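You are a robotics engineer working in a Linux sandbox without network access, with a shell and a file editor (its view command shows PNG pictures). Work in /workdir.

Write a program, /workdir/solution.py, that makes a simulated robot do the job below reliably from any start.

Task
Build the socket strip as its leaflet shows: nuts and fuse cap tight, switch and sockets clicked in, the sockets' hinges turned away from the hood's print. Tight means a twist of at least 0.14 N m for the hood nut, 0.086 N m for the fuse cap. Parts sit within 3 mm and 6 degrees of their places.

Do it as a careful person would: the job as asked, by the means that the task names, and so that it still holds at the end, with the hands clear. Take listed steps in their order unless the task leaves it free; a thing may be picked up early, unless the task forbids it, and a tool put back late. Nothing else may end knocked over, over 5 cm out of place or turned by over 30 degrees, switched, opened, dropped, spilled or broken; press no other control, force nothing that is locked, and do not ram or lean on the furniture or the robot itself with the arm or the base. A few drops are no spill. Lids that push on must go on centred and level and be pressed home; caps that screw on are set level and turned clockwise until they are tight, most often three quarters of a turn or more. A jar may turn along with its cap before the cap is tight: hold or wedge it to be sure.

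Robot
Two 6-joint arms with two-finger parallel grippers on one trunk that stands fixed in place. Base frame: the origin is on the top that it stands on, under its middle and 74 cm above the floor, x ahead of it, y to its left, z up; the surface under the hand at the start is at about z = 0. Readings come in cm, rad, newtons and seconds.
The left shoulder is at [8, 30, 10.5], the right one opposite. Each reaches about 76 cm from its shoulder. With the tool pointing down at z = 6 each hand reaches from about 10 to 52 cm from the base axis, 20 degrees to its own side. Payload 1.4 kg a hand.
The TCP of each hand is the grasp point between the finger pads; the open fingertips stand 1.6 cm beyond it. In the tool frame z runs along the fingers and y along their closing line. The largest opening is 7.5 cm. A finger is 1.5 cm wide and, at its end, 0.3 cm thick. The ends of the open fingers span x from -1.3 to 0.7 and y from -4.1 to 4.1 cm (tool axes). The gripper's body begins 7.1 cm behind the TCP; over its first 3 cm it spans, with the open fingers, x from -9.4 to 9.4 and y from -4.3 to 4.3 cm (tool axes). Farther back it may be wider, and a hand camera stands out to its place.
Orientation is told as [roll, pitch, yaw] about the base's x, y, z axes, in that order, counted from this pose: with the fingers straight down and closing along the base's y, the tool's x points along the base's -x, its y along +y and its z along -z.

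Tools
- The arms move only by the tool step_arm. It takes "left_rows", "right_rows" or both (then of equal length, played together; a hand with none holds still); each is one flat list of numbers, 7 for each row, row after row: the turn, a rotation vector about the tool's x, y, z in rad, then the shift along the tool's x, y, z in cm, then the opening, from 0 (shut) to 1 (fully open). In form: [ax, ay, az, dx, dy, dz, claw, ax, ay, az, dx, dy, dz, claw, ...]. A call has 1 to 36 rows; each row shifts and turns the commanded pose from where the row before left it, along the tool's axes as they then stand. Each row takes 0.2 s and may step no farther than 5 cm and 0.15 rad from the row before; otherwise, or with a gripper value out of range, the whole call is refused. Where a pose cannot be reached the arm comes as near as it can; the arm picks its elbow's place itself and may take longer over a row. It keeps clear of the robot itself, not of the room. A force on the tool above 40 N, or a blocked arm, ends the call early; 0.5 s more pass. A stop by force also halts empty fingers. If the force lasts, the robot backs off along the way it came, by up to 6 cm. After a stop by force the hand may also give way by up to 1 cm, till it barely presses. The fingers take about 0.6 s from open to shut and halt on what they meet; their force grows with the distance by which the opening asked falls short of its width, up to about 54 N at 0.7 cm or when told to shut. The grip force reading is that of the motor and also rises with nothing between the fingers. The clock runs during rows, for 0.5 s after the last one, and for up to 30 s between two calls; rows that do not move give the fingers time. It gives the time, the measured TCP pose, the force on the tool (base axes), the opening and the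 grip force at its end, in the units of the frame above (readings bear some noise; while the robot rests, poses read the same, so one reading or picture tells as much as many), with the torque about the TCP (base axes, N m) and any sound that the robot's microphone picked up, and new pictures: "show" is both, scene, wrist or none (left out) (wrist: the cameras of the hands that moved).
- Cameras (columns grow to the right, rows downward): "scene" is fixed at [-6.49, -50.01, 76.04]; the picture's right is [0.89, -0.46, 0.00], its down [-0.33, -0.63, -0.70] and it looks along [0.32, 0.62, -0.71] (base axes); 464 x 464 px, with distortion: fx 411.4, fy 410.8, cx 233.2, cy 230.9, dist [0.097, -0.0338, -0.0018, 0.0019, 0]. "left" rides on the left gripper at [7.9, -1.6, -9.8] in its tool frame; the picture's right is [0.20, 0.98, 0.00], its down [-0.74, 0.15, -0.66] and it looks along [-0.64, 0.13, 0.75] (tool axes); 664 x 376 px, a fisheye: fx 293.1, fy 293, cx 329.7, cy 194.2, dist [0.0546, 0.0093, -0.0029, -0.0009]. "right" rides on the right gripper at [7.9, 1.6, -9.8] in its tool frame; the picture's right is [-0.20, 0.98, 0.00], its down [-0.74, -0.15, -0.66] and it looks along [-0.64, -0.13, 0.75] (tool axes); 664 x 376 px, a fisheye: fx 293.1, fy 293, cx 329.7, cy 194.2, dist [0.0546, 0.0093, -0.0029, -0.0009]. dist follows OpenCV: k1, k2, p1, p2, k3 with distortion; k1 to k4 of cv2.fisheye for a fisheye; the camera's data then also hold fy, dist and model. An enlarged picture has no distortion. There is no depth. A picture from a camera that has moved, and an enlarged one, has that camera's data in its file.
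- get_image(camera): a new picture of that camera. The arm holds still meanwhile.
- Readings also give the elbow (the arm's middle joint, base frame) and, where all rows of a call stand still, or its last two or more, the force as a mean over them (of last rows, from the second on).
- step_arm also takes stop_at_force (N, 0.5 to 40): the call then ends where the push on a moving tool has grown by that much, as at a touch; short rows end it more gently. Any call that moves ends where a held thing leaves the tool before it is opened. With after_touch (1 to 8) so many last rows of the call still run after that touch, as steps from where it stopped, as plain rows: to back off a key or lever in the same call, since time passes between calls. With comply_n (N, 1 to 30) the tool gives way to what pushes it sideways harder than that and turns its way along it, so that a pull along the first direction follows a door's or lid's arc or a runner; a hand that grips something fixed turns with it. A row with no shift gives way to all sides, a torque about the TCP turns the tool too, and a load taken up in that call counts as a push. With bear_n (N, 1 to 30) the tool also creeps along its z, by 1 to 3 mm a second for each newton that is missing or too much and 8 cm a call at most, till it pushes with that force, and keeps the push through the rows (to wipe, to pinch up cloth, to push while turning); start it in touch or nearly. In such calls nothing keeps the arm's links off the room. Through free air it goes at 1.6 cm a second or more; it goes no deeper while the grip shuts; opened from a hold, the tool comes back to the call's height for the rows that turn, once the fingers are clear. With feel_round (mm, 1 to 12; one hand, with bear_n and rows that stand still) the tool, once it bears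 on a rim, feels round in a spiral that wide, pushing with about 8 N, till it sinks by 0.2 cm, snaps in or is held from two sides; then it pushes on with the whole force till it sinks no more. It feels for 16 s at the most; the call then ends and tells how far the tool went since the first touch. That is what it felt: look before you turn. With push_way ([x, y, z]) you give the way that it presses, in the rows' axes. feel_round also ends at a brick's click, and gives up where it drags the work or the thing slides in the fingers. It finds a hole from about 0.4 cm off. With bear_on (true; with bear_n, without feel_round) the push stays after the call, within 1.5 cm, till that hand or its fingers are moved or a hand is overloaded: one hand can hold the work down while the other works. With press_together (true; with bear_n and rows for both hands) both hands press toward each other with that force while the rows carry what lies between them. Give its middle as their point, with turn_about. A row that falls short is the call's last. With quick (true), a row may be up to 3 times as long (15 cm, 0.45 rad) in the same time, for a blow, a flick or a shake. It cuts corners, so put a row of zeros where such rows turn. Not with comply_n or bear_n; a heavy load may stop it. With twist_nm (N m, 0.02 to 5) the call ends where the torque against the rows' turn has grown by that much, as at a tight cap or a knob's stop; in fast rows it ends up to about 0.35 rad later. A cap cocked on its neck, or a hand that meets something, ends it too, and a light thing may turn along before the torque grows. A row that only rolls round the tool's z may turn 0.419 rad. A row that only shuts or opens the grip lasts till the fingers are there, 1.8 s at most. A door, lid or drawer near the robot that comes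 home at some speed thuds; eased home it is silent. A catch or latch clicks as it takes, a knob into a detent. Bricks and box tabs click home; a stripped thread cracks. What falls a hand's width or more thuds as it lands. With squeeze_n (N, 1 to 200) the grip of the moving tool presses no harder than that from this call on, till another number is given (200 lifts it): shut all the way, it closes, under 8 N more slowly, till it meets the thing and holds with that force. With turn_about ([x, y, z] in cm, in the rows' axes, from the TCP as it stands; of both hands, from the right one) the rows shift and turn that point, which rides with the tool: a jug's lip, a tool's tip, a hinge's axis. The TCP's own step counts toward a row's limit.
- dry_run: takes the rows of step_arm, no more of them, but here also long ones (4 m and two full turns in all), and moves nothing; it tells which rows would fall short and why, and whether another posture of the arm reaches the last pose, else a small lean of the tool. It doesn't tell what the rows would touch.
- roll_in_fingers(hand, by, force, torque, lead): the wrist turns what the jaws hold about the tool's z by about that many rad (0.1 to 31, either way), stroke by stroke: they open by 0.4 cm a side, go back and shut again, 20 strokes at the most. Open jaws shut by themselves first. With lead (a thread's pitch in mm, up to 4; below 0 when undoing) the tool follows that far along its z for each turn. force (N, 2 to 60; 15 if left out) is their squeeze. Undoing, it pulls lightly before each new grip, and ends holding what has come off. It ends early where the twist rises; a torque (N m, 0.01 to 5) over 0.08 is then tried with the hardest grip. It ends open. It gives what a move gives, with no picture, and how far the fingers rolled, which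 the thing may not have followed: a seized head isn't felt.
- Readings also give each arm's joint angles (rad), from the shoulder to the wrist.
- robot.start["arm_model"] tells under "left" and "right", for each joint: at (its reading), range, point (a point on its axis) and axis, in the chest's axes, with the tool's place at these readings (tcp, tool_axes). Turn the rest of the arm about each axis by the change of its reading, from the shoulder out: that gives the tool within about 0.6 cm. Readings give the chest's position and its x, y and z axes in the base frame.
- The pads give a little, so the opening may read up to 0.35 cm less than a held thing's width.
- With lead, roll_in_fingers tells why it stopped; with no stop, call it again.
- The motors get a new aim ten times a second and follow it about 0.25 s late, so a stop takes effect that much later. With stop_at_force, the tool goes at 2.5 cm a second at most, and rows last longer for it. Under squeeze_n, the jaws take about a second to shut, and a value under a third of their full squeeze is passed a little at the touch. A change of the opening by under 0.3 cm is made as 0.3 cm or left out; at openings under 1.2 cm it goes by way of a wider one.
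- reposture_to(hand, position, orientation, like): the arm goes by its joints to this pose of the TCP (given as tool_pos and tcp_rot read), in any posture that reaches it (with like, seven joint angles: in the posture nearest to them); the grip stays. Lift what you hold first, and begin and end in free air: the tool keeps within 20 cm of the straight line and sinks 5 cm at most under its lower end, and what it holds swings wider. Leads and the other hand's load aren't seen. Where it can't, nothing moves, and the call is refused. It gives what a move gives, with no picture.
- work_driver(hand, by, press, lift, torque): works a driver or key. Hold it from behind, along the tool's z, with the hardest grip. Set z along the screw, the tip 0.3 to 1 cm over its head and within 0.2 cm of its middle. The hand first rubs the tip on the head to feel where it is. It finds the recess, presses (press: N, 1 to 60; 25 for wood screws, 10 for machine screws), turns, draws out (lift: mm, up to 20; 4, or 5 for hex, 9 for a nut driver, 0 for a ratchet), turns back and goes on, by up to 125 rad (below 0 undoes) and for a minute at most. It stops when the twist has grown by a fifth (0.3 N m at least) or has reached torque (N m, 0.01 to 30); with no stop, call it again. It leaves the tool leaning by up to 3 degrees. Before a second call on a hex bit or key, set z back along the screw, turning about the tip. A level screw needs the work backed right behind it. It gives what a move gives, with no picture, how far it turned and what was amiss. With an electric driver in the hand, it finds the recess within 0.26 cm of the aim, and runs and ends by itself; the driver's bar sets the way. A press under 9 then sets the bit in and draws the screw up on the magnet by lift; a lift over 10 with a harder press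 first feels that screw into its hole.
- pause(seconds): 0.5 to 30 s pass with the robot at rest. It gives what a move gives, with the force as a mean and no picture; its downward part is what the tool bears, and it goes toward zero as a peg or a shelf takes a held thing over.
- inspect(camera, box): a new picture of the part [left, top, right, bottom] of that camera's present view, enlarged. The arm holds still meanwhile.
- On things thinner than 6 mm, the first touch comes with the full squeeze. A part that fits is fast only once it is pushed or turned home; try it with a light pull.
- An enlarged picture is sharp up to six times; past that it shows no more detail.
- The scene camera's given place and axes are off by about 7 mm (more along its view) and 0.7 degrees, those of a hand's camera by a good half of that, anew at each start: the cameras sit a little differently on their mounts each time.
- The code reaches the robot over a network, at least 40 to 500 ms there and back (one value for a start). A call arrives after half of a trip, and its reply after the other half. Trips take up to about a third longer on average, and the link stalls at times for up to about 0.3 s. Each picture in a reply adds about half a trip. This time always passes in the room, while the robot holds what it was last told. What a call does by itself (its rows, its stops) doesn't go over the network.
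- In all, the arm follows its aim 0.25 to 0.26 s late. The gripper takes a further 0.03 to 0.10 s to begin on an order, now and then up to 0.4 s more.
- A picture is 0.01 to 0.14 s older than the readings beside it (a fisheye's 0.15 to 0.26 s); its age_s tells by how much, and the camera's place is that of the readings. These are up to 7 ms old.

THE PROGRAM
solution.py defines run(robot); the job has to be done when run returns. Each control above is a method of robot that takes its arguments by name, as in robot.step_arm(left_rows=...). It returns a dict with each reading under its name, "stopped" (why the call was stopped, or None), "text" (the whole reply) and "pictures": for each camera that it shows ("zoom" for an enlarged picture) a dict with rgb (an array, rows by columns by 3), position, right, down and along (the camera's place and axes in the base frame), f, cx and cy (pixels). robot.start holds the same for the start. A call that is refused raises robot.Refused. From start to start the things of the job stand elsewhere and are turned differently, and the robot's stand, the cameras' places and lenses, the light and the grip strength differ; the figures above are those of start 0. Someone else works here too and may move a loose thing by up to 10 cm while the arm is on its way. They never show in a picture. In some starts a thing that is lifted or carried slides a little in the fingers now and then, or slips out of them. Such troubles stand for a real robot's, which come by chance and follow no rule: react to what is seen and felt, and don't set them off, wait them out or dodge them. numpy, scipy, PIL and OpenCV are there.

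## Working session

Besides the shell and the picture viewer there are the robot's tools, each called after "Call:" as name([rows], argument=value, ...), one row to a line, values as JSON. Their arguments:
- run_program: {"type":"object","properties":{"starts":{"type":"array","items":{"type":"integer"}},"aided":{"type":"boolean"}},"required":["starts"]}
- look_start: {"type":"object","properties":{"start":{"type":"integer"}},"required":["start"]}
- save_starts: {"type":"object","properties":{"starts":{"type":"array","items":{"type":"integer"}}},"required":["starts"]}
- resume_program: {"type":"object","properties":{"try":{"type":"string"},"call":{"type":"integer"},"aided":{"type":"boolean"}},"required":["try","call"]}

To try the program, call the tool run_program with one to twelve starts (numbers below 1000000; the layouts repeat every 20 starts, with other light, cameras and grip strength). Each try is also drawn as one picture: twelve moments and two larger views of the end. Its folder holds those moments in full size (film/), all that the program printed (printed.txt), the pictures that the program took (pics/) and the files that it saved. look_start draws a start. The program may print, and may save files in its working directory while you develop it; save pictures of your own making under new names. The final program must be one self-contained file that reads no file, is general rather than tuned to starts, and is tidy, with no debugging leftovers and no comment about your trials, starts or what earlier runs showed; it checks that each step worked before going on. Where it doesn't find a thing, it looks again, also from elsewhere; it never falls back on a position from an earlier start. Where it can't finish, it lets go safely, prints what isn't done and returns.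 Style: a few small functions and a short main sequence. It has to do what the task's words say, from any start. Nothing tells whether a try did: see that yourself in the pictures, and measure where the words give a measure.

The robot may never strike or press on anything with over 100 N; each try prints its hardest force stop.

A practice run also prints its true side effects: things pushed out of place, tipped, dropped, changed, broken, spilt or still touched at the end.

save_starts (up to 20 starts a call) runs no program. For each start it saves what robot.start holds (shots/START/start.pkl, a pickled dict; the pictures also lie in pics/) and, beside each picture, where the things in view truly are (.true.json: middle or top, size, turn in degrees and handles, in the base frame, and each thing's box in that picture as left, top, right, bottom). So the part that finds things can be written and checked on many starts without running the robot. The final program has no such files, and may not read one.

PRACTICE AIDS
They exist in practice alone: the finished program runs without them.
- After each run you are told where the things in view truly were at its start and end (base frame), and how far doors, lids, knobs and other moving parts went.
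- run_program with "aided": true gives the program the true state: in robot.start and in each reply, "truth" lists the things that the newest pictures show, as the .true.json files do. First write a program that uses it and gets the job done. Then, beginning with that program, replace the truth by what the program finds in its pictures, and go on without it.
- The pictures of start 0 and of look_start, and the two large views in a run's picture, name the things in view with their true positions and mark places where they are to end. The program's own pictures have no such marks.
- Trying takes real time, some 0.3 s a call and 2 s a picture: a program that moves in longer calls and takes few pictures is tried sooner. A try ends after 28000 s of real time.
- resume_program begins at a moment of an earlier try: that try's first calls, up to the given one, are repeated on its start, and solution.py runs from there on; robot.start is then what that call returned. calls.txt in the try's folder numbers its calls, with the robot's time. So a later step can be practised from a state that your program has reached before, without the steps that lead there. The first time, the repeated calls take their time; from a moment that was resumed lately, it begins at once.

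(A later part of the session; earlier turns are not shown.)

```bash
cd /workdir && cat src/n_fasten.py src/o_main.py; cat dev/harness.py; cat dev/build.py
```

```text
# ---------------------------------------------------------------- the ways in which parts are fitted

TWIST = 0.2  # N m at which a nut or the cap is left
SNAP_FORCES = (37, 41, 45)


def sweep(arm, goal, tool, x):
    """Push a bar from side to side between the open fingers, so that its ends pass over their slots."""
    set_fingers(arm, 1.0)
    trace(arm, goal, tool, [(x, y, 0) for y in (0, 0.6, -0.6, 0.6, 0)], 0.12)


def nudge(arm, goal, tool, push):
    """Draw a bar along by the push with a light grip, and sweep it."""
    x = (inv(goal) @ arm.tool)[0, 3] - tool[0, 3]
    set_fingers(arm, 0, squeeze_n=6)
    trace(arm, goal, tool, [(x, 0, 0), (x + push, 0, 0)], 0.08)
    sweep(arm, goal, tool, x + push - 0.15 * np.sign(push))


def bar_rest(scene, arm, part, goal, tool):
    """Look at a bar from where both its ends show; returns its seat, its pose from there and which ends are up."""
    ease_up(arm, 1.4)
    arm.opening = 3.5
    move(arm, goal @ shift(z=1.6) @ tool @ shift(1.5))
    picture, goal = look_at_seat(scene, arm, part)
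    fits, lift = {}, FITS["bar"].entry
    for low, high in itertools.product((0, 1), repeat=2):
        frame = goal @ shift(z=lift * (low + high) / 2) @ pose(turn=(0, lift * (low - high) / (2 * part.high[0]), 0))
        fits[low, high] = scene.match(picture, Body(part.shape, frame), leeway([0.23, 0.15, 0.05], [2, 0.25, 1]))
    ends = max(fits, key=lambda ends: fits[ends].quality)
    if fits[ends].quality < FAIR:
        part.frame = flat(goal)
        raise Failure(f"the {part.name} is not to be seen at its seat")
    part.frame = fits[ends].frame
    return goal, inv(goal) @ part.frame, ends


def lay_bar(scene, arm, part):
    """Set a bar on its slots and nudge it till its own weight drops it in, one end after the other."""
    goal, near = hover(scene, arm), np.sign(arm.grip[0, 0])
    held = inv(arm.grip)
    tool = pointing((held[0, 3], 0, 0.85 + FINGERTIP), heading(held @ DOWN))
    x, touch = -0.3 * near, held[2, 3] + FITS["bar"].entry - tool[2, 3]
    trace(arm, goal, tool, [(x, 0, touch + 1), (x, 0, touch + 0.4), (x, 0, touch - 0.1)], 0.07, 1.6)
    arm.load, part.frame = None, goal
    sweep(arm, goal, tool, x)
    push = 0.8 * near
    for _ in range(8):
        nudge(arm, goal, tool, push)
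        goal, off, (low, high) = bar_rest(scene, arm, part, goal, tool)
        if not low and not high and norm(off[:2, 3]) < 0.2:
            return ease_up(arm, 1)
        push = 0.55 * (low - high) - off[0, 3] if low != high else -0.4 * np.sign(off[0, 3]) - off[0, 3]
        arm.opening = 1.3
        trace(arm, goal, tool, [(0, off[1, 3], z) for z in (1.6, 1, 0)], 0.15)
    raise Failure(f"the {part.name} does not drop into its slots")


def check_home(scene, arm, part, height):
    _, off = seating(scene, arm, part, [0, 0.5])
    if norm(off[:2, 3]) > 0.3 or off[2, 3] > height:
        raise Failure(f"the {part.name} has not gone home")


def set_in(scene, arm, part):
    """Fit a part that its own weight takes home."""
    insert(scene, arm)
    let_go(arm)
    check_home(scene, arm, part, 0.3)


def set_hood(scene, arm, part):
    if not (insert(scene, arm) or insert(scene, arm)):
        raise Failure("the hood does not go down")
    scene.strip.frame = flat(arm.tool @ arm.grip @ inv(part.seat))
    let_go(arm)


def start_in(scene, arm, part):
    """Leave the part in its seat to be fastened, unless it is there from an earlier attempt."""
    if not part.entered:
        insert(scene, arm)
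        let_go(arm)
        part.entered = True


def come_over(arm, tool):
    if norm((arm.tool - tool)[:2, 3]) > 2:
        travel(arm, tool)


def drop_fuse(scene, arm, part):
    start_in(scene, arm, part)
    part.shape = fuse_shape(side=(70, 70, 70), top=(128, 128, 128))
    come_over(arm, scene.strip.frame @ part.seat @ shift(z=2.5) @ inv(arm.grip))
    check_home(scene, arm, part, 0.6)


def stroke(arm, point, width, yaws):
    """Grip a knob at the point and turn it through the yaws, pressing down so that the strip cannot turn along.

    Returns after how many degrees the twist rose, if it did."""
    now = np.mean(yaws) + wrap(heading(arm.tool @ DOWN) - np.mean(yaws))
    back = np.linspace(now, yaws[0], 2 + int(abs(now - yaws[0]) / 8))
    arm.play([arm.solve(pointing(point, yaw)) for yaw in back] + shaking([arm.solve(pointing(point, yaws[0]))] * 5, 1.8, 0.6))
    set_fingers(arm, 0, squeeze_n=HARDEST)
    if abs(arm.width + 0.1 - width) > 0.4:
        raise Failure("the fingers missed the knob")
    route = [pushing(arm, arm.solve(pointing(point, yaw)), 22) for yaw in yaws]
    arm.play(route[:1] * 2)
    stopped = not arm.play(route, twist_nm=TWIST)
    arm.play([arm.read])
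    set_fingers(arm, width + 1.2)
    return abs(wrap(yaws[0] - heading(arm.tool @ DOWN))) if stopped else np.inf


def screw_on(scene, arm, part):
    """Fit a nut or the cap: it is tight when it is down and the twist rises again at once in a slow stroke."""
    width, stopped = HOLDS[part.kind][0].width, False
    start_in(scene, arm, part)
    arm.opening = width + 1.2
    over = apply(scene.strip.frame @ part.seat, (0, 0, 2.6 + FINGERTIP))
    come_over(arm, pointing(over, yaw_span(arm, over)[1]))
    for count in range(24):
        if stopped or count % 4 == 0:
            goal, off = seating(scene, arm, part, [0, 0.4])
            point = apply(goal, (0, 0, 0.7 + FINGERTIP))
            first, *_, last = yaw_span(arm, point)
        slowly = stopped and (off[2, 3] < 0.3 or count > 5)
        yaws = np.arange(50, -50, -3) + (first + last) / 2 if slowly else np.arange(first, last, -7.5)
        turned = stroke(arm, point, width, yaws)
        if slowly and turned < 30:
            return ease_up(arm, 2)
        stopped = turned < np.inf
    raise Failure(f"the {part.name} does not get tight")


def snap(scene, arm):
    """Press the load home till it holds against a light pull."""
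    for force in SNAP_FORCES:
        press(arm, force)
        if is_fast(scene, arm):
            return let_go(arm)
    raise Failure(f"the {arm.load.name} does not click in")


def snap_socket(scene, arm, _):
    insert(scene, arm)
    set_fingers(arm, 0, squeeze_n=HARDEST)
    snap(scene, arm)


def snap_switch(scene, arm, part):
    """The switch is carried by its rim, but pressed home by its top, with the fingertips on the rim."""
    tool = tool_for(Hold((0, 0, 2.1), heading(inv(arm.grip) @ DOWN), 2.4))
    start_in(scene, arm, part)
    arm.opening = 4
    come_over(arm, scene.strip.frame @ part.seat @ shift(z=1.5) @ tool)
    goal, off = seating(scene, arm, part, [0.1, 0.6])
    grasp(arm, goal @ shift(z=max(off[2, 3], 0)) @ tool, 2.4, HARDEST)
    arm.load, arm.grip = part, inv(arm.tool) @ part.frame
    snap(scene, arm)


FITTERS = {"bar": lay_bar, "gland": set_in, "block": set_in, "hood": set_hood, "nut": screw_on, "fuse": drop_fuse,
           "cap": screw_on, "switch": snap_switch, "socket": snap_socket}
# ---------------------------------------------------------------- the job


def get_clear(arm):
    """Raise the hand, with nothing in its fingers but its load."""
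    if not arm.load and not arm.opening:
        set_fingers(arm, min(arm.width + 0.8, WIDEST))
    if lowest(arm, arm.tool) < 6:
        ease_up(arm, min(6.5 - lowest(arm, arm.tool), 3))
        travel(arm, raised(arm, arm.tool))


def take_stock(scene, part, anew):
    """After a mishap: get the hands clear and find the strip again; to begin anew, the part is put down."""
    for arm in scene.arms:
        if arm.load and part.entered:
            release(arm)
        elif arm.load and arm.width < HOLDS[part.kind][0].width / 3:
            part.frame, arm.load = flat(arm.tool @ arm.grip), None
        get_clear(arm)
    search(scene, scene.strip)
    for arm in scene.arms:
        if anew and arm.load and part is not scene.fuse:
            set_aside(scene, arm)


def mount(scene, part):
    arm = None
    for attempt in range(5):
        try:
            if attempt:
                take_stock(scene, part, anew=attempt > 1)
            arm = arm if part.entered else fetch(scene, part)
            FITTERS[part.kind](scene, arm, part)
            return scene.seat(part)
        except (Failure, scene.robot.Refused) as failure:
            print(f"{part.name}: {failure}")
    raise Failure(f"the {part.name} could not be fitted")


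def withdraw(scene):
    """Put down whatever is still held and fold the arms up."""
    for arm in scene.arms:
        with contextlib.suppress(Failure, scene.robot.Refused):
            if arm.load and arm.load.entered:
                release(arm)
            get_clear(arm)
            if arm.load:
                set_aside(scene, arm)
            park(arm)


def run(robot):
    scene = Scene(robot)
    try:
        survey(scene)
        for part in scene.kit:
            mount(scene, part)
        print("The socket strip is built.")
    except (Failure, robot.Refused) as failure:
        print(f"Stopped: {failure}. Not fitted:", ", ".join(part.name for part in scene.kit if part not in scene.seated))
    withdraw(scene)
# dev helpers for runs: exec after prod.py
import re,pickle,time,traceback,sys
KIND={'strip base':'base','brown bus bar':'brown bar','green bus bar':'green bar','blue bus bar':'blue bar','terminal block':'block','strip gland':'gland','strip hood':'hood','cartridge fuse':'fuse','hood nut':'nut','snap-in socket':'socket','rocker switch':'switch','fuse cap':'cap'}
def part_frame(t):
    n=KIND[t['name']]; F=shift(*t['centre'][:2])@spin(z=t['yaw'])
    if n=='gland': F=F@spin(z=90)@shift(x=1.31)
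    if n=='fuse': F=F@shift(z=.4)
    return F
def aided(scene,things):
    for t in things:
        if t['name'] in KIND:
            for p in scene.parts:
                if p.name==KIND[t['name']] and p.frame is None:
                    p.frame=part_frame(t); scene.calibration.forget(p,.3,3)
                    if p.kind=='fuse': scene.holder.frame=flat(p.frame); scene.calibration.forget(scene.holder,.3,3)
                    break
    x,y=scene.strip.frame[:2,3]
    if scene.workplace is None: scene.set_workplace(shift(49.6,6.3) if x<28 else shift(54.8,11.5 if y<17 else 21.5 if y<25 else 31.5))
    scene.spots=[(x+a,y+b,0) for b,w in((28,1),(10,-1),(-8,1),(-26,-1)) for a in(-18,-2,14)[::w]]
def _pack(r):
    r=dict(r); r['pictures']={k:dict(v,rgb=cv2.imencode('.png',v['rgb'],[16,1])[1]) for k,v in (r.get('pictures') or {}).items()}; return r
def _unpack(r):
    for v in r['pictures'].values(): v['rgb']=cv2.imdecode(v['rgb'],1)
    return r
def heard(text): return [l for l in text.split('\n') if l.strip() and not re.match(r'(t|left_[\w ]+|right_[\w ]+|chest \w+|truth|(left|right) joints allow.*):',l)]
LIMIT,FAILS=2400,8
class Abort(BaseException): pass
class Tap:
    """wraps the robot: counts and logs calls"""
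    def __init__(s,robot,first=0,quiet=False):
        s.robot=robot; s.start=robot.start; s.Refused=robot.Refused; s.n=first; s.t=s.t0=robot.start.get('t',0); s.failures=0; s.truth=None; s.quiet=quiet
        s.f=open('trace.txt','w'); s.log=open('/dev/null' if quiet else 'log.pkl','wb'); pickle.dump(_pack(robot.start),s.log)
        global TAP; TAP=s
    def __getattr__(s,name):
        f=getattr(s.robot,name)
        def call(**k):
            if s.t-s.t0>LIMIT or s.failures>FAILS: raise Abort
            try: r=f(**k)
            except s.Refused as e:
                s.n+=1; pickle.dump((s.n,name,k,str(e)),s.log); s.say('REFUSED',name,e); res('REFUSED',name,str(e)[:200]); raise
            s.truth=r.get('truth') or s.truth; s.n+=1; s.t=r.get('t',s.t)
            if not s.quiet: pickle.dump((s.n,name,k,_pack(r)),s.log); s.log.flush()
            if name not in('inspect','get_image'):
                h='left' if 'left_rows' in k or k.get('hand')=='left' else 'right'
                o={a:(len(b)//7 if 'rows' in a else b) for a,b in k.items() if a not in('position','orientation')}
                s.say(name,o,'t',r.get('t'),r.get(h+'_tool_pos'),'F',r.get(h+'_ft_force'),'w',r.get(h+'_gripper_width'),' | '.join(heard(r['text']))[:400])
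                if name=='step_arm' and (r['stopped'] and 'twist' not in r['stopped'] or 'sound' in r['text'] or 'out of reach' in r['text']): res('   !',' | '.join(heard(r['text']))[:200])
            return r
        return call
    def say(s,*a): print(f'[{s.n}]',*a,file=s.f,flush=True)
TAP=None
def res(*a):
    if TAP: print(f'[{TAP.n} {TAP.t:.0f}s]',*a,file=open('res.txt','a')); TAP.say('RES',*a)
def vec(F):
    e=twist(F); return '(%+.0f %+.0f %+.0f|%+.1f %+.1f %+.1f)'%(*e[:3]*100,*np.degrees(e[3:]))
def at(F): return 'None' if F is None else '(%.1f %.1f %.1f|%.0f)'%(*F[:3,3],heading(F))
def state(scene):
    P=scene.parts; C=scene.calibration
    return dict(start=scene.first,arms=[{k:(P.index(v) if k=='load' and v else v) for k,v in a.__dict__.items() if k not in('robot','chain','lens','partner')} for a in scene.arms],
        frames=[p.frame for p in P],seats=[p.seat for p in P],seated=[P.index(p) for p in scene.seated],spread=C.spread.copy(),last=[C.last[a] for a in scene.arms],
        station=scene.workplace,spots=scene.spots,extra={k:v for k,v in scene.__dict__.items() if isinstance(v,(int,float,np.ndarray))})
def checkpoint(scene,name=''):
    if not TAP.quiet: pickle.dump(state(scene),open(f'state{TAP.n}.pkl','wb'))
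    res('==== CHECKPOINT',name)
def restore(robot,st):
    now=robot.start; robot.start=st['start']; scene=Scene(robot); P=scene.parts
    for a,d,l in zip(scene.arms,st['arms'],st['last']):
        a.__dict__.update(d); a.load=P[d['load']] if d['load'] is not None else None; scene.calibration.last[a]=l
    for p,s in zip(P,st['seats']): p.seat=s
    for i in st['seated']:
        if P[i].kind=='fuse': P[i].shape=fuse_shape((70,70,70),(128,128,128))
        scene.seat(P[i])
    for p,f in zip(P,st['frames']): p.frame=f
    scene.calibration.spread=st['spread']; scene.set_workplace(st['station']); scene.spots=st['spots']; scene.__dict__.update(st['extra'])
    return scene
def resume(robot,run,n,quiet=False): return restore(Tap(robot,n,quiet),pickle.load(open(f'/workdir/runs/{run}/state{n}.pkl','rb')))
def hook(name,owner=None):
    def deco(g):
        f=getattr(owner,name) if owner else globals()[name]
        def w(*a,**k): return g(f,*a,**k)
        if owner: setattr(owner,name,w)
        else:
            globals()[name]=w
            for k,v in FITTERS.items():
                if v is f: FITTERS[k]=w
    return deco
@hook('__init__',Scene)
def _(f,self,robot): f(self,robot); self.first=dict(robot.start)
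DRAW=True
@hook('match',Scene)
def _(f,self,picture,body,spread):
    fit=f(self,picture,body,spread)
    if TAP and DRAW:
        name=([p.name for p in self.parts if p.shape is body.shape] or ['x'])[0]; d=twist(inv(body.frame)@fit.frame)
        TAP.say(f'  fit {name} q={fit.quality:.2f} n={fit.count} d={d[:3].round(2)} {np.degrees(d[3:]).round(1)}')
        A=picture.arm; pickle.dump(dict(n=picture.n,hand=A.hand,eye=picture.frame,tool=picture.tool,width=picture.width,name=name,prior=body.frame,spread=spread,frame=fit.frame,q=fit.quality,
            load=A.load and self.parts.index(A.load),grip=A.grip,frames=[p.frame for p in self.parts],seats=[p.seat for p in self.parts],seated=[self.parts.index(p) for p in self.seated],truth=TAP.truth,why=sys._getframe(3).f_code.co_name+'/'+sys._getframe(2).f_code.co_name),open('fits.pkl','ab'))
        b=body._replace(frame=fit.frame); picture.im=draw(picture,b,self.around(picture,b),getattr(picture,'im',None),k=1)
        cv2.imwrite(f'fit{picture.n:04d}.jpg',picture.im[...,::-1],[1,90])
    return fit
@hook('picture',Arm)
def _(f,self,*a):
    p=f(self,*a); p.n=TAP.n if TAP else 0; return p
def mute(f,*a,**k):
    global DRAW; old,DRAW=DRAW,False
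    try: return f(*a,**k)
    finally: DRAW=old
@hook('spot',Scene)
def _(f,self,pictures,part,*a,**k):
    fit=f(self,pictures,part,*a,**k) if k.get('closely') and part.symmetry==0 else mute(f,self,pictures,part,*a,**k)
    if TAP: TAP.say(f'  spot {part.name} q={fit.quality:.2f} n={fit.count}',at(fit.frame))
    return fit
@hook('place',Scene)
def _(f,self,part,*a): mute(f,self,part,*a); res('place',part.name,at(part.frame))
@hook('find_fingers')
def _(f,p):
    m=p.arm.mount; ok=f(p); res('fingers',p.arm.hand,ok,vec(inv(m)@p.arm.mount)); return ok
@hook('sight')
def _(f,scene,arm,*a):
    b0=scene.strip.frame; g=f(scene,arm,*a)
    res('  sight',vec(inv(g)@arm.tool@arm.grip),'base',(scene.strip.frame-b0)[:2,3].round(1),'w',arm.width); return g
@hook('sight_in_touch')
def _(f,scene,arm):
    g=f(scene,arm); res('  touch',vec(inv(g)@arm.tool@arm.grip)); return g
@hook('seating')
def _(f,scene,arm,part,heights):
    b0=scene.strip.frame; g,o=f(scene,arm,part,heights); res('  seating',vec(o),'base',(scene.strip.frame-b0)[:2,3].round(1)); return g,o
@hook('pick')
def _(f,scene,part,grip):
    res('pick',part.name,at(part.frame),grip.arm.hand,'cost %.1f'%grip.cost,'yaw',grip.hold.yaw,'tilt',grip.tilt,'lean',grip.lean,'to',at(grip.goal)); f(scene,part,grip)
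    res('   grip off',vec(holding(part,grip)@grip.arm.grip),'w',grip.arm.width)
@hook('reach_for')
def _(f,scene,part,grip,least):
    b=part.frame; ok=f(scene,part,grip,least)
    if not ok: res('   ELSEWHERE',part.name,at(b),'->',at(part.frame))
    return ok
@hook('find_workplace')
def _(f,scene,pics): f(scene,pics); res('workplace',at(scene.workplace))
@hook('peck')
def _(f,arm,*a):
    p=f(arm,*a); res('    peck %+.0f %+.0f %+.0f F%.0f'%(*p*100,arm.reading('ft_force')[2])); return p
@hook('stroke')
def _(f,arm,point,width,yaws):
    s=f(arm,point,width,yaws); res('    stroke %.0f..%.0f'%(yaws[0],yaws[-1]),'STOP at %.0f'%s if s<999 else ''); return s
@hook('is_fast')
def _(f,scene,arm):
    s=f(scene,arm); res('  fast',s); return s
@hook('search')
def _(f,scene,part,*a): res('SEARCH',part.name); return f(scene,part,*a)
@hook('bar_rest')
def _(f,scene,*a):
    b0=scene.strip.frame; g,o,e=f(scene,*a); res('  bar',e,vec(o),'base',(scene.strip.frame-b0)[:2,3].round(1)); return g,o,e
@hook('mount')
def _(f,scene,part): checkpoint(scene,part.name); return f(scene,part)
@hook('__init__',Failure)
def _(f,self,*a):
    f(self,*a)
    if 'too short' not in a[0] and 'rise' not in a[0]:
        res('FAILURE',*a)
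        if TAP: TAP.failures+=1
_run=run
def run(robot):
    t0=time.process_time()
    try: _run(Tap(robot))
    except Abort: print('ABORTED')
    res('END cpu %.0f'%(time.process_time()-t0))
def go_on(scene,reset=False):
    try:
        if reset: scene.arms[0].reset_aims()
        for part in scene.kit:
            if part not in scene.seated: mount(scene,part)
        print('built')
    except Failure as e: print('Stopped',e)
    except Abort: return print('ABORTED')
    withdraw(scene); res('END')
# python3 dev/build.py [clean|log]: writes solution.py
import glob,sys,ast,builtins,symtable
parts=[open(f).read().strip('\n') for f in sorted(glob.glob('/workdir/src/[a-z]_*.py'))]
text='\n\n\n'.join(parts)+'\n'
top=symtable.symtable(text,'s','exec'); known={s.get_name() for s in top.get_symbols() if s.is_assigned() or s.is_imported() or s.is_namespace()}|set(dir(builtins)); used=set()
def walk(t):
    for s in t.get_symbols():
        if s.is_referenced() and (s.is_global() or t is top):
            used.add(s.get_name())
            if s.get_name() not in known: print('UNDEFINED',s.get_name(),'in',t.get_name())
    for c in t.get_children(): walk(c)
walk(top); print('unused:',sorted(known-used-set(dir(builtins))),'lines',text.count('\n'),'longest',max(map(len,text.split('\n'))))
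mode=sys.argv[1] if sys.argv[1:] else ''
if mode=='clean': open('/workdir/solution.py','w').write(text)
if mode=='log':
    prod=open('/workdir/dev/prod.py').read(); draw=prod[prod.index('np.set_print'):prod.index('def truth')]
    open('/workdir/solution.py','w').write(text+'\n\n'+draw+open('/workdir/dev/harness.py').read())
```

```bash
cd /workdir && cat dev/mock.py dev/plan_all.py dev/selffit.py dev/probes.py dev/sub.py
```

```text
# logic-only dry run: perfect kinematics, no contact, perfect fits
exec(open('/workdir/dev/prod.py').read()); exec(open('/workdir/dev/harness.py').read())
class Mock:
    class Refused(Exception): pass
    def __init__(s,n):
        s.start=pickle.load(open(f'/workdir/shots/{n}/start.pkl','rb')); s.r={k:v for k,v in s.start.items() if k!='pictures'}; s.t=0; s.n=dict(step=0,inspect=0,dry=0)
        s.ch={h:Chain(s.start,h) for h in('left','right')}; s.cmd={}; s.q={}
        for h in s.ch: s.q[h]=np.array(s.r[h+'_joint angles'])[JOINTS]; s.cmd[h]=s.ch[h].tool(s.q[h])
        s.r.update(stopped=None,text='',pictures={}); s.width=1; s.twist=0
    def step_arm(s,**k):
        h='left' if 'left_rows' in k else 'right'; rows=np.reshape(k[h+'_rows'],(-1,7)); assert 1<=len(rows)<=36 and np.isfinite(rows).all()
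        s.twist+='twist_nm' in k; stop='twist_nm' in k and s.twist%10 in(9,0)
        for r in rows[:3 if stop else None]:
            assert norm(r[:3])<=.15 and norm(r[3:6])<=5 and 0<=r[6]<=1,r
            s.cmd[h]=s.cmd[h]@pose(r[3:6],r[:3])
        q=s.ch[h].polish(s.cmd[h],s.ch[h].solve(s.cmd[h])); F=s.cmd[h]; s.t+=.2*len(rows)+.8; s.n['step']+=1
        j=np.zeros(7); j[JOINTS]=q; s.r.update({h+'_joint angles':j,h+'_tool_pos':F[:3,3],h+'_tcp_rot':Rotation.from_matrix((F@DOWN)[:3,:3]).as_euler('xyz'),h+'_gripper_width':rows[-1,6]*7.5 or s.width,'t':s.t})
        return dict(s.r,stopped='twist' if stop else None)
    def reposture_to(s,**k): return dict(s.r)
    def dry_run(s,**k):
        rows=np.reshape(list(k.values())[0],(-1,7)); assert len(rows)<=36,len(rows); s.n['dry']+=1; return dict(text='ok')
    def inspect(s,camera,box):
        assert 0<=box[0]<box[2]<=664 and 0<=box[1]<box[3]<=376,box; s.n['inspect']+=1
        return dict(text='',pictures=dict(zoom=dict(rgb=np.full((664,664,3),120,np.uint8),f=500.,cx=332.,cy=332.)))
if __name__=='__main__':
    n=int(sys.argv[1]); os.makedirs('/tmp/rp',exist_ok=True); os.chdir('/tmp/rp'); open('res.txt','w'); M=Mock(n); scene=Scene(Tap(M,0,True)); aided(scene,truth(n))
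    Scene.match=lambda self,picture,body,spread: Fit(body.frame,.85,100,inv(spread)*4)
    @hook('grasp')
    def _(f,arm,tool,width,sq): M.width=width; return f(arm,tool,width,sq)
    @hook('is_fast')
    def _(f,*a): f(*a); return True
    scene.arms[0].reset_aims()
    for A in scene.arms: park(A)
    for p in scene.spots[::-1]+[None]: res('view',p,[(x.arm.hand,x.eye.round(),x.tool[:3,3].round(),x.tool[:3,2].round(1)) for x in view(scene,[p] if p else scene.strip.ends(scene.strip.frame))])
    for part in scene.kit:
        if part.frame is not None: mount(scene,part)
    withdraw(scene); print(M.t,M.n)
exec(open('/workdir/dev/prod.py').read()); exec(open('/workdir/dev/harness.py').read())
def world(s):
    class R: start=pickle.load(open(f'/workdir/shots/{s%20}/start.pkl','rb')); Refused=KeyError
    scene=Scene(R); aided(scene,truth(s)); return scene
can_reach=lambda arm,tool: bool(way_to(arm,tool))
def plan(s,verbose=False):
    scene=world(s); out=[]; t0=time.process_time()
    if s>=20:
        g=np.random.default_rng(s)
        for p in scene.parts:
            if p.frame is not None and p is not scene.fuse: p.frame=shift(*g.normal(0,.8 if p is scene.strip else .35,2))@p.frame@spin(z=g.normal(0,2))
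        scene.fuse.frame=scene.holder.frame@shift(z=.4) if scene.holder.frame is not None else None
        for a in scene.arms: a.error[:6]=g.normal(0,1,6)*[.01,.02,.025,.06,.03,.04]; a.error[6:]=-a.chain.motion(a.read)[1][:3]@a.error[:6]
    for part in scene.kit:
        if part.frame is None: out.append(part.kind+'?'); scene.seat(part); continue
        txt=part.kind[:3]+':'
        for k in range(3):
            try: g,direct=choose_grip(scene,part)
            except Failure as e: txt+='NONE(%s)'%e; break
            if direct: txt+=g.arm.hand[0].upper()+'%.0f'%g.cost+('t%d'%g.tilt if g.tilt else ''); break
            txt+='%s%d,%d/%.0f>'%(g.arm.hand[0],g.tilt,g.lean,g.cost); part.frame=g.goal
        out.append(txt); scene.seat(part)
    return f'{s} '+' '.join(out)+' cpu%.0f'%(time.process_time()-t0)
if __name__=='__main__':
    from multiprocessing import Pool
    for l in Pool(2).imap(plan,[int(a) for a in sys.argv[1:]] or range(20)): print(l,flush=True)
exec(open('/workdir/dev/probes.py').read())
from scipy.optimize import least_squares
B=[]
for p in probes('041')+probes('042'):
    if p['edge'] and p['edge']>0 and 'body' in p['why']:
        B.append((p['chain'].tool(np.array([np.interp(p['edge'],range(len(p['angles'])),a) for a in p['angles'].T])),p['kind'],p['w'],p['hand']))
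F=np.array([b[0] for b in B]); W=np.array([b[2] for b in B]); side=np.array([1 if b[3]=='left' else -1 for b in B])
def boxd(X,lo,hi):
    d=np.maximum(np.array(lo)-X,X-np.array(hi)); return norm(np.maximum(d,0),axis=-1)+np.minimum(d.max(-1),0)
def cyl(X,c,r,h):
    d=np.stack([norm(X[...,:2]-c,axis=-1)-r,X[...,2]-h],-1); return norm(np.maximum(d,0),axis=-1)+np.minimum(d.max(-1),0)
def body(X,b):
    X=X.copy(); X[...,1]=abs(X[...,1])
    return np.stack([cyl(X,(0,0),b[0],60),cyl(X,(0,0),b[1],b[2]),cyl(X,(b[3],30),b[4],b[5]),boxd(X,(b[6],30-b[8],-5),(b[7],30+b[8],b[9]))],-1)
def pts(v,nf):
    S=v[10:].reshape(-1,4); Y=np.repeat(S[None,:,:3],len(W),0); Y[:,nf:,1]*=side[:,None]; Y[:,:nf,1]+=W[:,None]/2
    return np.concatenate([Y,Y[:,:nf]*[1,-1,1]],1),np.r_[S[:,3],S[:nf,3]]
def dist(v,nf):
    X,R=pts(v,nf); X=np.einsum('nij,nkj->nki',F[:,:3,:3],X)+F[:,None,:3,3]
    return body(X,v[:10])-R[None,:,None]
def fit(b0,S,nf):
    v0=np.r_[b0,np.ravel(S)]; wt=np.full(len(v0),.1); wt[13]=5
    r=least_squares(lambda v:np.r_[dist(v,nf).min((1,2)),wt*(v-v0)],v0,loss='soft_l1',f_scale=.3); d=dist(r.x,nf); e=d.min((1,2))
    print(r.x[:10].round(1),r.x[10:].reshape(-1,4).round(1).tolist(),'rms',e.std().round(2),np.percentile(e,[1,5,50,95,99]).round(2))
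    print('   ',collections.Counter(tuple(map(int,np.unravel_index(x.argmin(),x.shape))) for x in d).most_common(14)); return r.x,e
if __name__=='__main__':
    b0=[2.5,4.9,6,6,5,14,2.4,9.4,10,6]
    fit(b0,[(0,.3,1.5,1),(0,2,-5,1),(-4.4,0,-9,5),(8.5,-1.6,-9.8,2.5)],2)
    fit(b0,[(0,.3,1.5,1),(0,2,-5,1),(-6,1,-5,1),(-4.4,0,-9,5),(8.5,-1.6,-9.8,2.5)],3)
    fit(b0,[(0,.3,1.5,1),(0,2,-5,1),(-6,1,-5,1),(-3,.5,-1,1),(-4.4,0,-9,5),(8.5,-1.6,-9.8,2.5),(4,-1,-9.8,2.5),(-9,3,-8,2),(-9,-3,-8,2),(-4.4,0,-15,4)],4)
exec(open('/workdir/dev/prod.py').read())
import re,collections
def probes(run='041'):
    out=[]
    for s in (10,14):
        d=pickle.load(open(f'/workdir/runs/{run}_start{s}/probe.pkl','rb')); ch={h:Chain(d['start'],h) for h in('left','right')}
        for j,p in enumerate(d['data']):
            m=re.search(r'fall short: row ([\d, ]+) \(row \d+: ([^;]*); short by ([\d.]+)',p['text'])
            p['why']=m[2] if m else p['text'][:30]; rows=[int(x) for x in m[1].split(',')] if m else []
            p['bad']=[r-p['n0'] for r in rows]; p['key']=(s,j); p['w']=7.5 if run=='041' else 2.
            p['chain']=ch[p['hand']]; p['chain2']=ch['left' if p['hand']=='right' else 'right']
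            p['edge']=min(p['bad'])-float(m[3])/.75 if m and min(p['bad'])>0 else None
            out.append(p)
    return out
def sub(f,*pairs):
    f='/workdir/'+f; s=open(f).read()
    for a,b in zip(pairs[::2],pairs[1::2]):
        assert s.count(a)==1,(f,s.count(a),a); s=s.replace(a,b)
    open(f,'w').write(s)
def cut(f,start,end,new):
    """replace from the text start up to (not including) the text end (None: to the end)"""
    f='/workdir/'+f; s=open(f).read(); assert s.count(start)==1,(f,s.count(start),start); i=s.index(start); j=len(s) if end is None else s.index(end,i+1)
    open(f,'w').write(s[:i]+new+s[j:])
```

```bash
cd /workdir && cat src/d_vision.py; cat dev/brief.py
```

```text
# ---------------------------------------------------------------- fitting shapes to pictures

Body = namedtuple("Body", "shape frame blind", defaults=[False])
Outline = namedtuple("Outline", "points normals contrast")
Fit = namedtuple("Fit", "frame quality count info")
# Shares of a shape's edges, lengthwise and across, that a picture bears out.
FAINT, FAIR, GOOD, SURE = 0.18, 0.25, 0.35, 0.45
VIVID = np.float32(2.5 * np.eye(3) - 0.5)  # hue counts for more than brightness, which shadows change


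def vivid(colours):
    """Colours on a scale on which edges keep most of their size in shadow."""
    return 185 * np.log(np.float32(colours) + 60) @ VIVID


class Picture:
    """An enlarged picture with its pinhole camera."""

    def __init__(self, data, frame):
        self.frame, self.rgb = frame, data["rgb"]
        self.f, self.centre = data["f"], np.array([data["cx"], data["cy"]])
        self.size = np.array(self.rgb.shape[1::-1])

    @property
    def eye(self):
        return self.frame[:3, 3]

    def pixels(self, points):
        seen = apply(inv(self.frame), points)
        return self.centre + self.f * seen[..., :2] / np.maximum(seen[..., 2:], 0.5)

    def rays(self, pixels):
        flat = (pixels - self.centre) / self.f
        return np.c_[flat, np.ones(len(flat))] @ self.frame[:3, :3].T

    def bounds(self, body):
        pixels = self.pixels(apply(body.frame, body.shape.points))
        return np.clip(pixels.min(0) - 20, 0, self.size), np.clip(pixels.max(0) + 20, 0, self.size)

    def holds(self, pixels, margin=4):
        return ((pixels > margin) & (pixels < self.size - 1 - margin)).all(-1)

    @functools.lru_cache(6)
    def gradients(self, step=1):
        """Colour steps across and down the picture shrunk by step, in grey levels of a sharp edge."""
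        gain = np.float32(130 / np.clip(np.median(self.rgb), 70, 190))
        smooth = cv2.GaussianBlur(vivid(gain * self.rgb), (0, 0), 0.9 * step)[::step, ::step]
        return [cv2.Sobel(smooth, -1, *way, scale=0.42) for way in ((1, 0), (0, 1))]

    def steps(self, edges, pixels):
        """The colour step of the expected kind across each outline point, for each of a row of pixels."""
        across, down = (cv2.remap(g, np.float32(pixels), None, cv2.INTER_LINEAR) for g in self.gradients())
        steps = across * edges.normals[:, None, :1] + down * edges.normals[:, None, 1:]
        return np.einsum("nsc,nc->ns", steps, edges.contrast / norm(edges.contrast, axis=1, keepdims=True))


def outline(picture, body, others, spacing=5.0, limit=900):
    """Points on a body's visible edges, with the colour step that is expected across each."""
    shape, frame = body.shape, body.frame
    ends = shape.drawn_edges(apply(inv(frame), picture.eye))
    tips = picture.pixels(apply(frame, shape.points[ends]))
    length = np.minimum(norm(tips[:, 1] - tips[:, 0], axis=1), 2500)
    total = np.r_[0, np.cumsum(length)]
    marks = np.arange(spacing / 2, total[-1], spacing)
    edge = np.searchsorted(total, marks) - 1
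    ends, along = ends[edge], (marks - total[edge]) / length[edge]
    run = shape.points[ends[:, 1]] - shape.points[ends[:, 0]]
    points = shape.points[ends[:, 0]] + along[:, None] * run
    pixels = picture.pixels(apply(frame, points))
    depth = apply(inv(picture.frame) @ frame, points)[:, 2]
    keep = np.flatnonzero(picture.holds(pixels) & (depth > 2))
    if len(keep) > 2 * limit:
        keep = keep[np.linspace(0, len(keep) - 1, 2 * limit).astype(int)]
    run, points, pixels, depth = (a[keep] for a in (run, points, pixels, depth))
    normals = (picture.pixels(apply(frame, points + 1e-3 * run)) - pixels)[:, ::-1] * [1, -1]
    normals /= norm(normals, axis=1, keepdims=True) + 1e-12
    rays = picture.rays(np.vstack([pixels, pixels - 1.5 * normals, pixels + 1.5 * normals]))
    nearest, colour = np.full(len(rays), 1e5), np.tile(np.array(MAT, float), (len(rays), 1))
    for each in [body, *others]:
        met, shade = each.shape.cast(each.frame, picture.eye, rays)
        colour[met < nearest] = np.nan if each.blind else shade[met < nearest]
        nearest = np.minimum(nearest, met)
    _, before, after = vivid(colour).reshape(3, -1, 3)
    contrast = np.nan_to_num(after - before)
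    seen = (nearest[:len(points)] > depth - 0.04) & (norm(contrast, axis=1) > 24)
    return Outline(*(a[seen] for a in (points, normals, contrast)))


def importance(edges):
    return np.minimum(norm(edges.contrast, axis=1) / 150, 1)


def agreement(step, expected):
    """How well a measured colour step bears out an edge of the expected size, from 0 to 1."""
    return np.tanh(np.maximum(step, 0) / (10 + 0.25 * expected)) ** 2


def edge_offsets(picture, frame, edges, reach):
    """Offsets and strengths of the matching colour steps across each outline point."""
    offsets = np.arange(-reach - 1, reach + 2, dtype=float)
    pixels = picture.pixels(apply(frame, edges.points))
    profile = picture.steps(edges, pixels[:, None] + offsets[:, None] * edges.normals[:, None])
    low, mid, high = profile[:, :-2], profile[:, 1:-1], profile[:, 2:]
    peak = (mid > low) & (mid >= high)
    fine = np.where(peak, 0.5 * (low - high) / np.minimum(low - 2 * mid + high, -1e-6), 0)
    return offsets[1:-1] + fine, peak * agreement(mid, norm(edges.contrast, axis=1, keepdims=True))


def edge_rates(picture, frame, edges):
    """Pixels that each outline point moves across its edge for a twist of the body in its own frame."""
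    relative = inv(picture.frame) @ frame
    seen = apply(relative, edges.points)
    inward = -(edges.normals * seen[:, :2]).sum(1) / seen[:, 2]
    pull = (np.c_[edges.normals, inward] * picture.f / seen[:, 2:]) @ relative[:3, :3]
    return np.c_[pull, np.cross(edges.points, pull)]


def bearings(edges, rates):
    """How much each outline point tells of the body's place along its x and along its y."""
    return importance(edges) * (rates[:, :2].T / norm(rates[:, :3], axis=1)) ** 2


def nearest_edges(offsets, strength, moved_by, width):
    """For each outline point, the way to the edge that most likely is its own, and the trust in it."""
    gaps = offsets - moved_by[:, None]
    weight = strength * np.exp(-0.5 * (gaps / width) ** 2)
    total = weight.sum(1)
    return (weight * gaps).sum(1) / (total + 1e-9), total / (total + 0.25)


def best(fits):
    return max(fits, key=lambda fit: fit.quality)


def leeway(shifts, turns):
    """The covariance of a pose that may be off by so many cm and degrees along and about its axes."""
    return np.diag(np.r_[np.ones(3) * shifts, np.ones(3) * np.radians(turns)] ** 2)


def refine(picture, body, others, prior, spread, reaches=(12, 6, 3)):
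    """Fit a body to the picture's edges; spread is the covariance of its pose about the prior."""
    frame, stiffness = body.frame, inv(spread)
    for reach in reaches:
        edges = outline(picture, body._replace(frame=frame), others)
        if len(edges.points) < 8:
            return Fit(frame, 0.0, 0, stiffness)
        offsets, strength = edge_offsets(picture, frame, edges, reach)
        rates, step = edge_rates(picture, frame, edges), np.zeros(6)
        drift = twist(inv(prior) @ frame)
        for width in np.geomspace(0.6 * reach, max(0.2 * reach, 0.8), 6):
            gaps, trust = nearest_edges(offsets, strength, rates @ step, width)
            weight = trust * importance(edges) / (8 * (0.3 + 0.2 * width) ** 2)
            info = rates.T @ (weight[:, None] * rates) + stiffness
            step += np.linalg.solve(info, rates.T @ (weight * gaps) - stiffness @ (drift + step))
        frame = frame @ pose(step[:3], step[3:])
    slack = np.clip(0.03 * picture.f / norm(frame[:3, 3] - picture.eye), 1.6, 3)
    near = np.exp(-0.5 * ((offsets - (rates @ step)[:, None]) / slack) ** 2)
    weights = bearings(edges, rates)
    return Fit(frame, min(weights @ (strength * near).max(1) / (weights.sum(1) + 0.5)), len(near), info)


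def scan(picture, body, others, reach):
    """The frame that the best shift along its length, by up to reach cm, gives a body."""
    edges, offsets = outline(picture, body, others), np.linspace(-reach, reach, int(80 * reach) + 1)
    if len(edges.points) < 8:
        return body.frame
    steps = picture.steps(edges, picture.pixels(apply(body.frame, edges.points[:, None] + np.outer(offsets, [1, 0, 0]))))
    weights = bearings(edges, edge_rates(picture, body.frame, edges))[0]
    return body.frame @ shift(offsets[np.argmax(weights @ agreement(steps, norm(edges.contrast, axis=1, keepdims=True)))])


def slide(picture, body, others, reach, step=3):
    """The frame that the best shift across the picture, by up to reach cm, gives a body."""
    edges = outline(picture, body, others, spacing=2.0 * step, limit=200)
    if len(edges.points) < 8:
        return body.frame
    points = apply(body.frame, edges.points)
    depth = np.median(apply(inv(picture.frame), points)[:, 2])
    span = int(reach * picture.f / depth / step) + 1
    field = np.pad(np.dstack(picture.gradients(step)), ((span, span + 1), (span, span + 1), (0, 0)))
    size = norm(edges.contrast, axis=1)
    weight = importance(edges)
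    probes = (edges.normals[:, :, None] * (edges.contrast / size[:, None])[:, None]).reshape(-1, 6)
    score = np.zeros((2 * span + 1,) * 2, np.float32)
    corners = np.round(picture.pixels(points) / step).astype(int)
    for (u, v), probe, expected, w in zip(corners, probes.astype(np.float32), size, weight):
        score += w * agreement(field[v:v + 2 * span + 1, u:u + 2 * span + 1] @ probe, np.float32(expected))
    v, u = np.unravel_index(score.argmax(), score.shape)
    way = picture.frame[:3, :2] @ (np.array([u, v]) - span) * step * depth / picture.f
    return shift(*way) @ body.frame
# python3 dev/brief.py run [from] [to]: res.txt with pecks and strokes folded
import sys,re
run=sys.argv[1]; a=int(sys.argv[2]) if sys.argv[2:] else 0; b=int(sys.argv[3]) if sys.argv[3:] else 1e9; out=[]
for l in open(f'/workdir/runs/{run}/res.txt'):
    m=re.match(r'\[(\d+) (\d+)s\] +(.*)',l); n,t,s=int(m[1]),m[2],m[3].strip()
    if not a<=n<=b or 'torque grew' in s: continue
    s=re.sub(r'base \[.*?\]',lambda m:m[0] if max(abs(float(x)) for x in m[0][6:-1].split())>.25 else '',s)
    if s.startswith('peck'): w=s.split(); s=f'{w[1]}{w[2]}:{int(w[3])}'; tag='peck'
    elif s.startswith('stroke'): s='S'+s.split('at ')[1] if 'STOP' in s else '.'; tag='stroke'
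    else: tag=None
    if tag and out and out[-1][0]==tag: out[-1][1]+=' '+s
    elif s.startswith('===='): out.append([None,f'== {n} {t}s {s[16:]}'])
    else: out.append([tag,f'{n} '+(tag+' ' if tag else '')+s[:130]])
print('\n'.join(o[1] for o in out))
```

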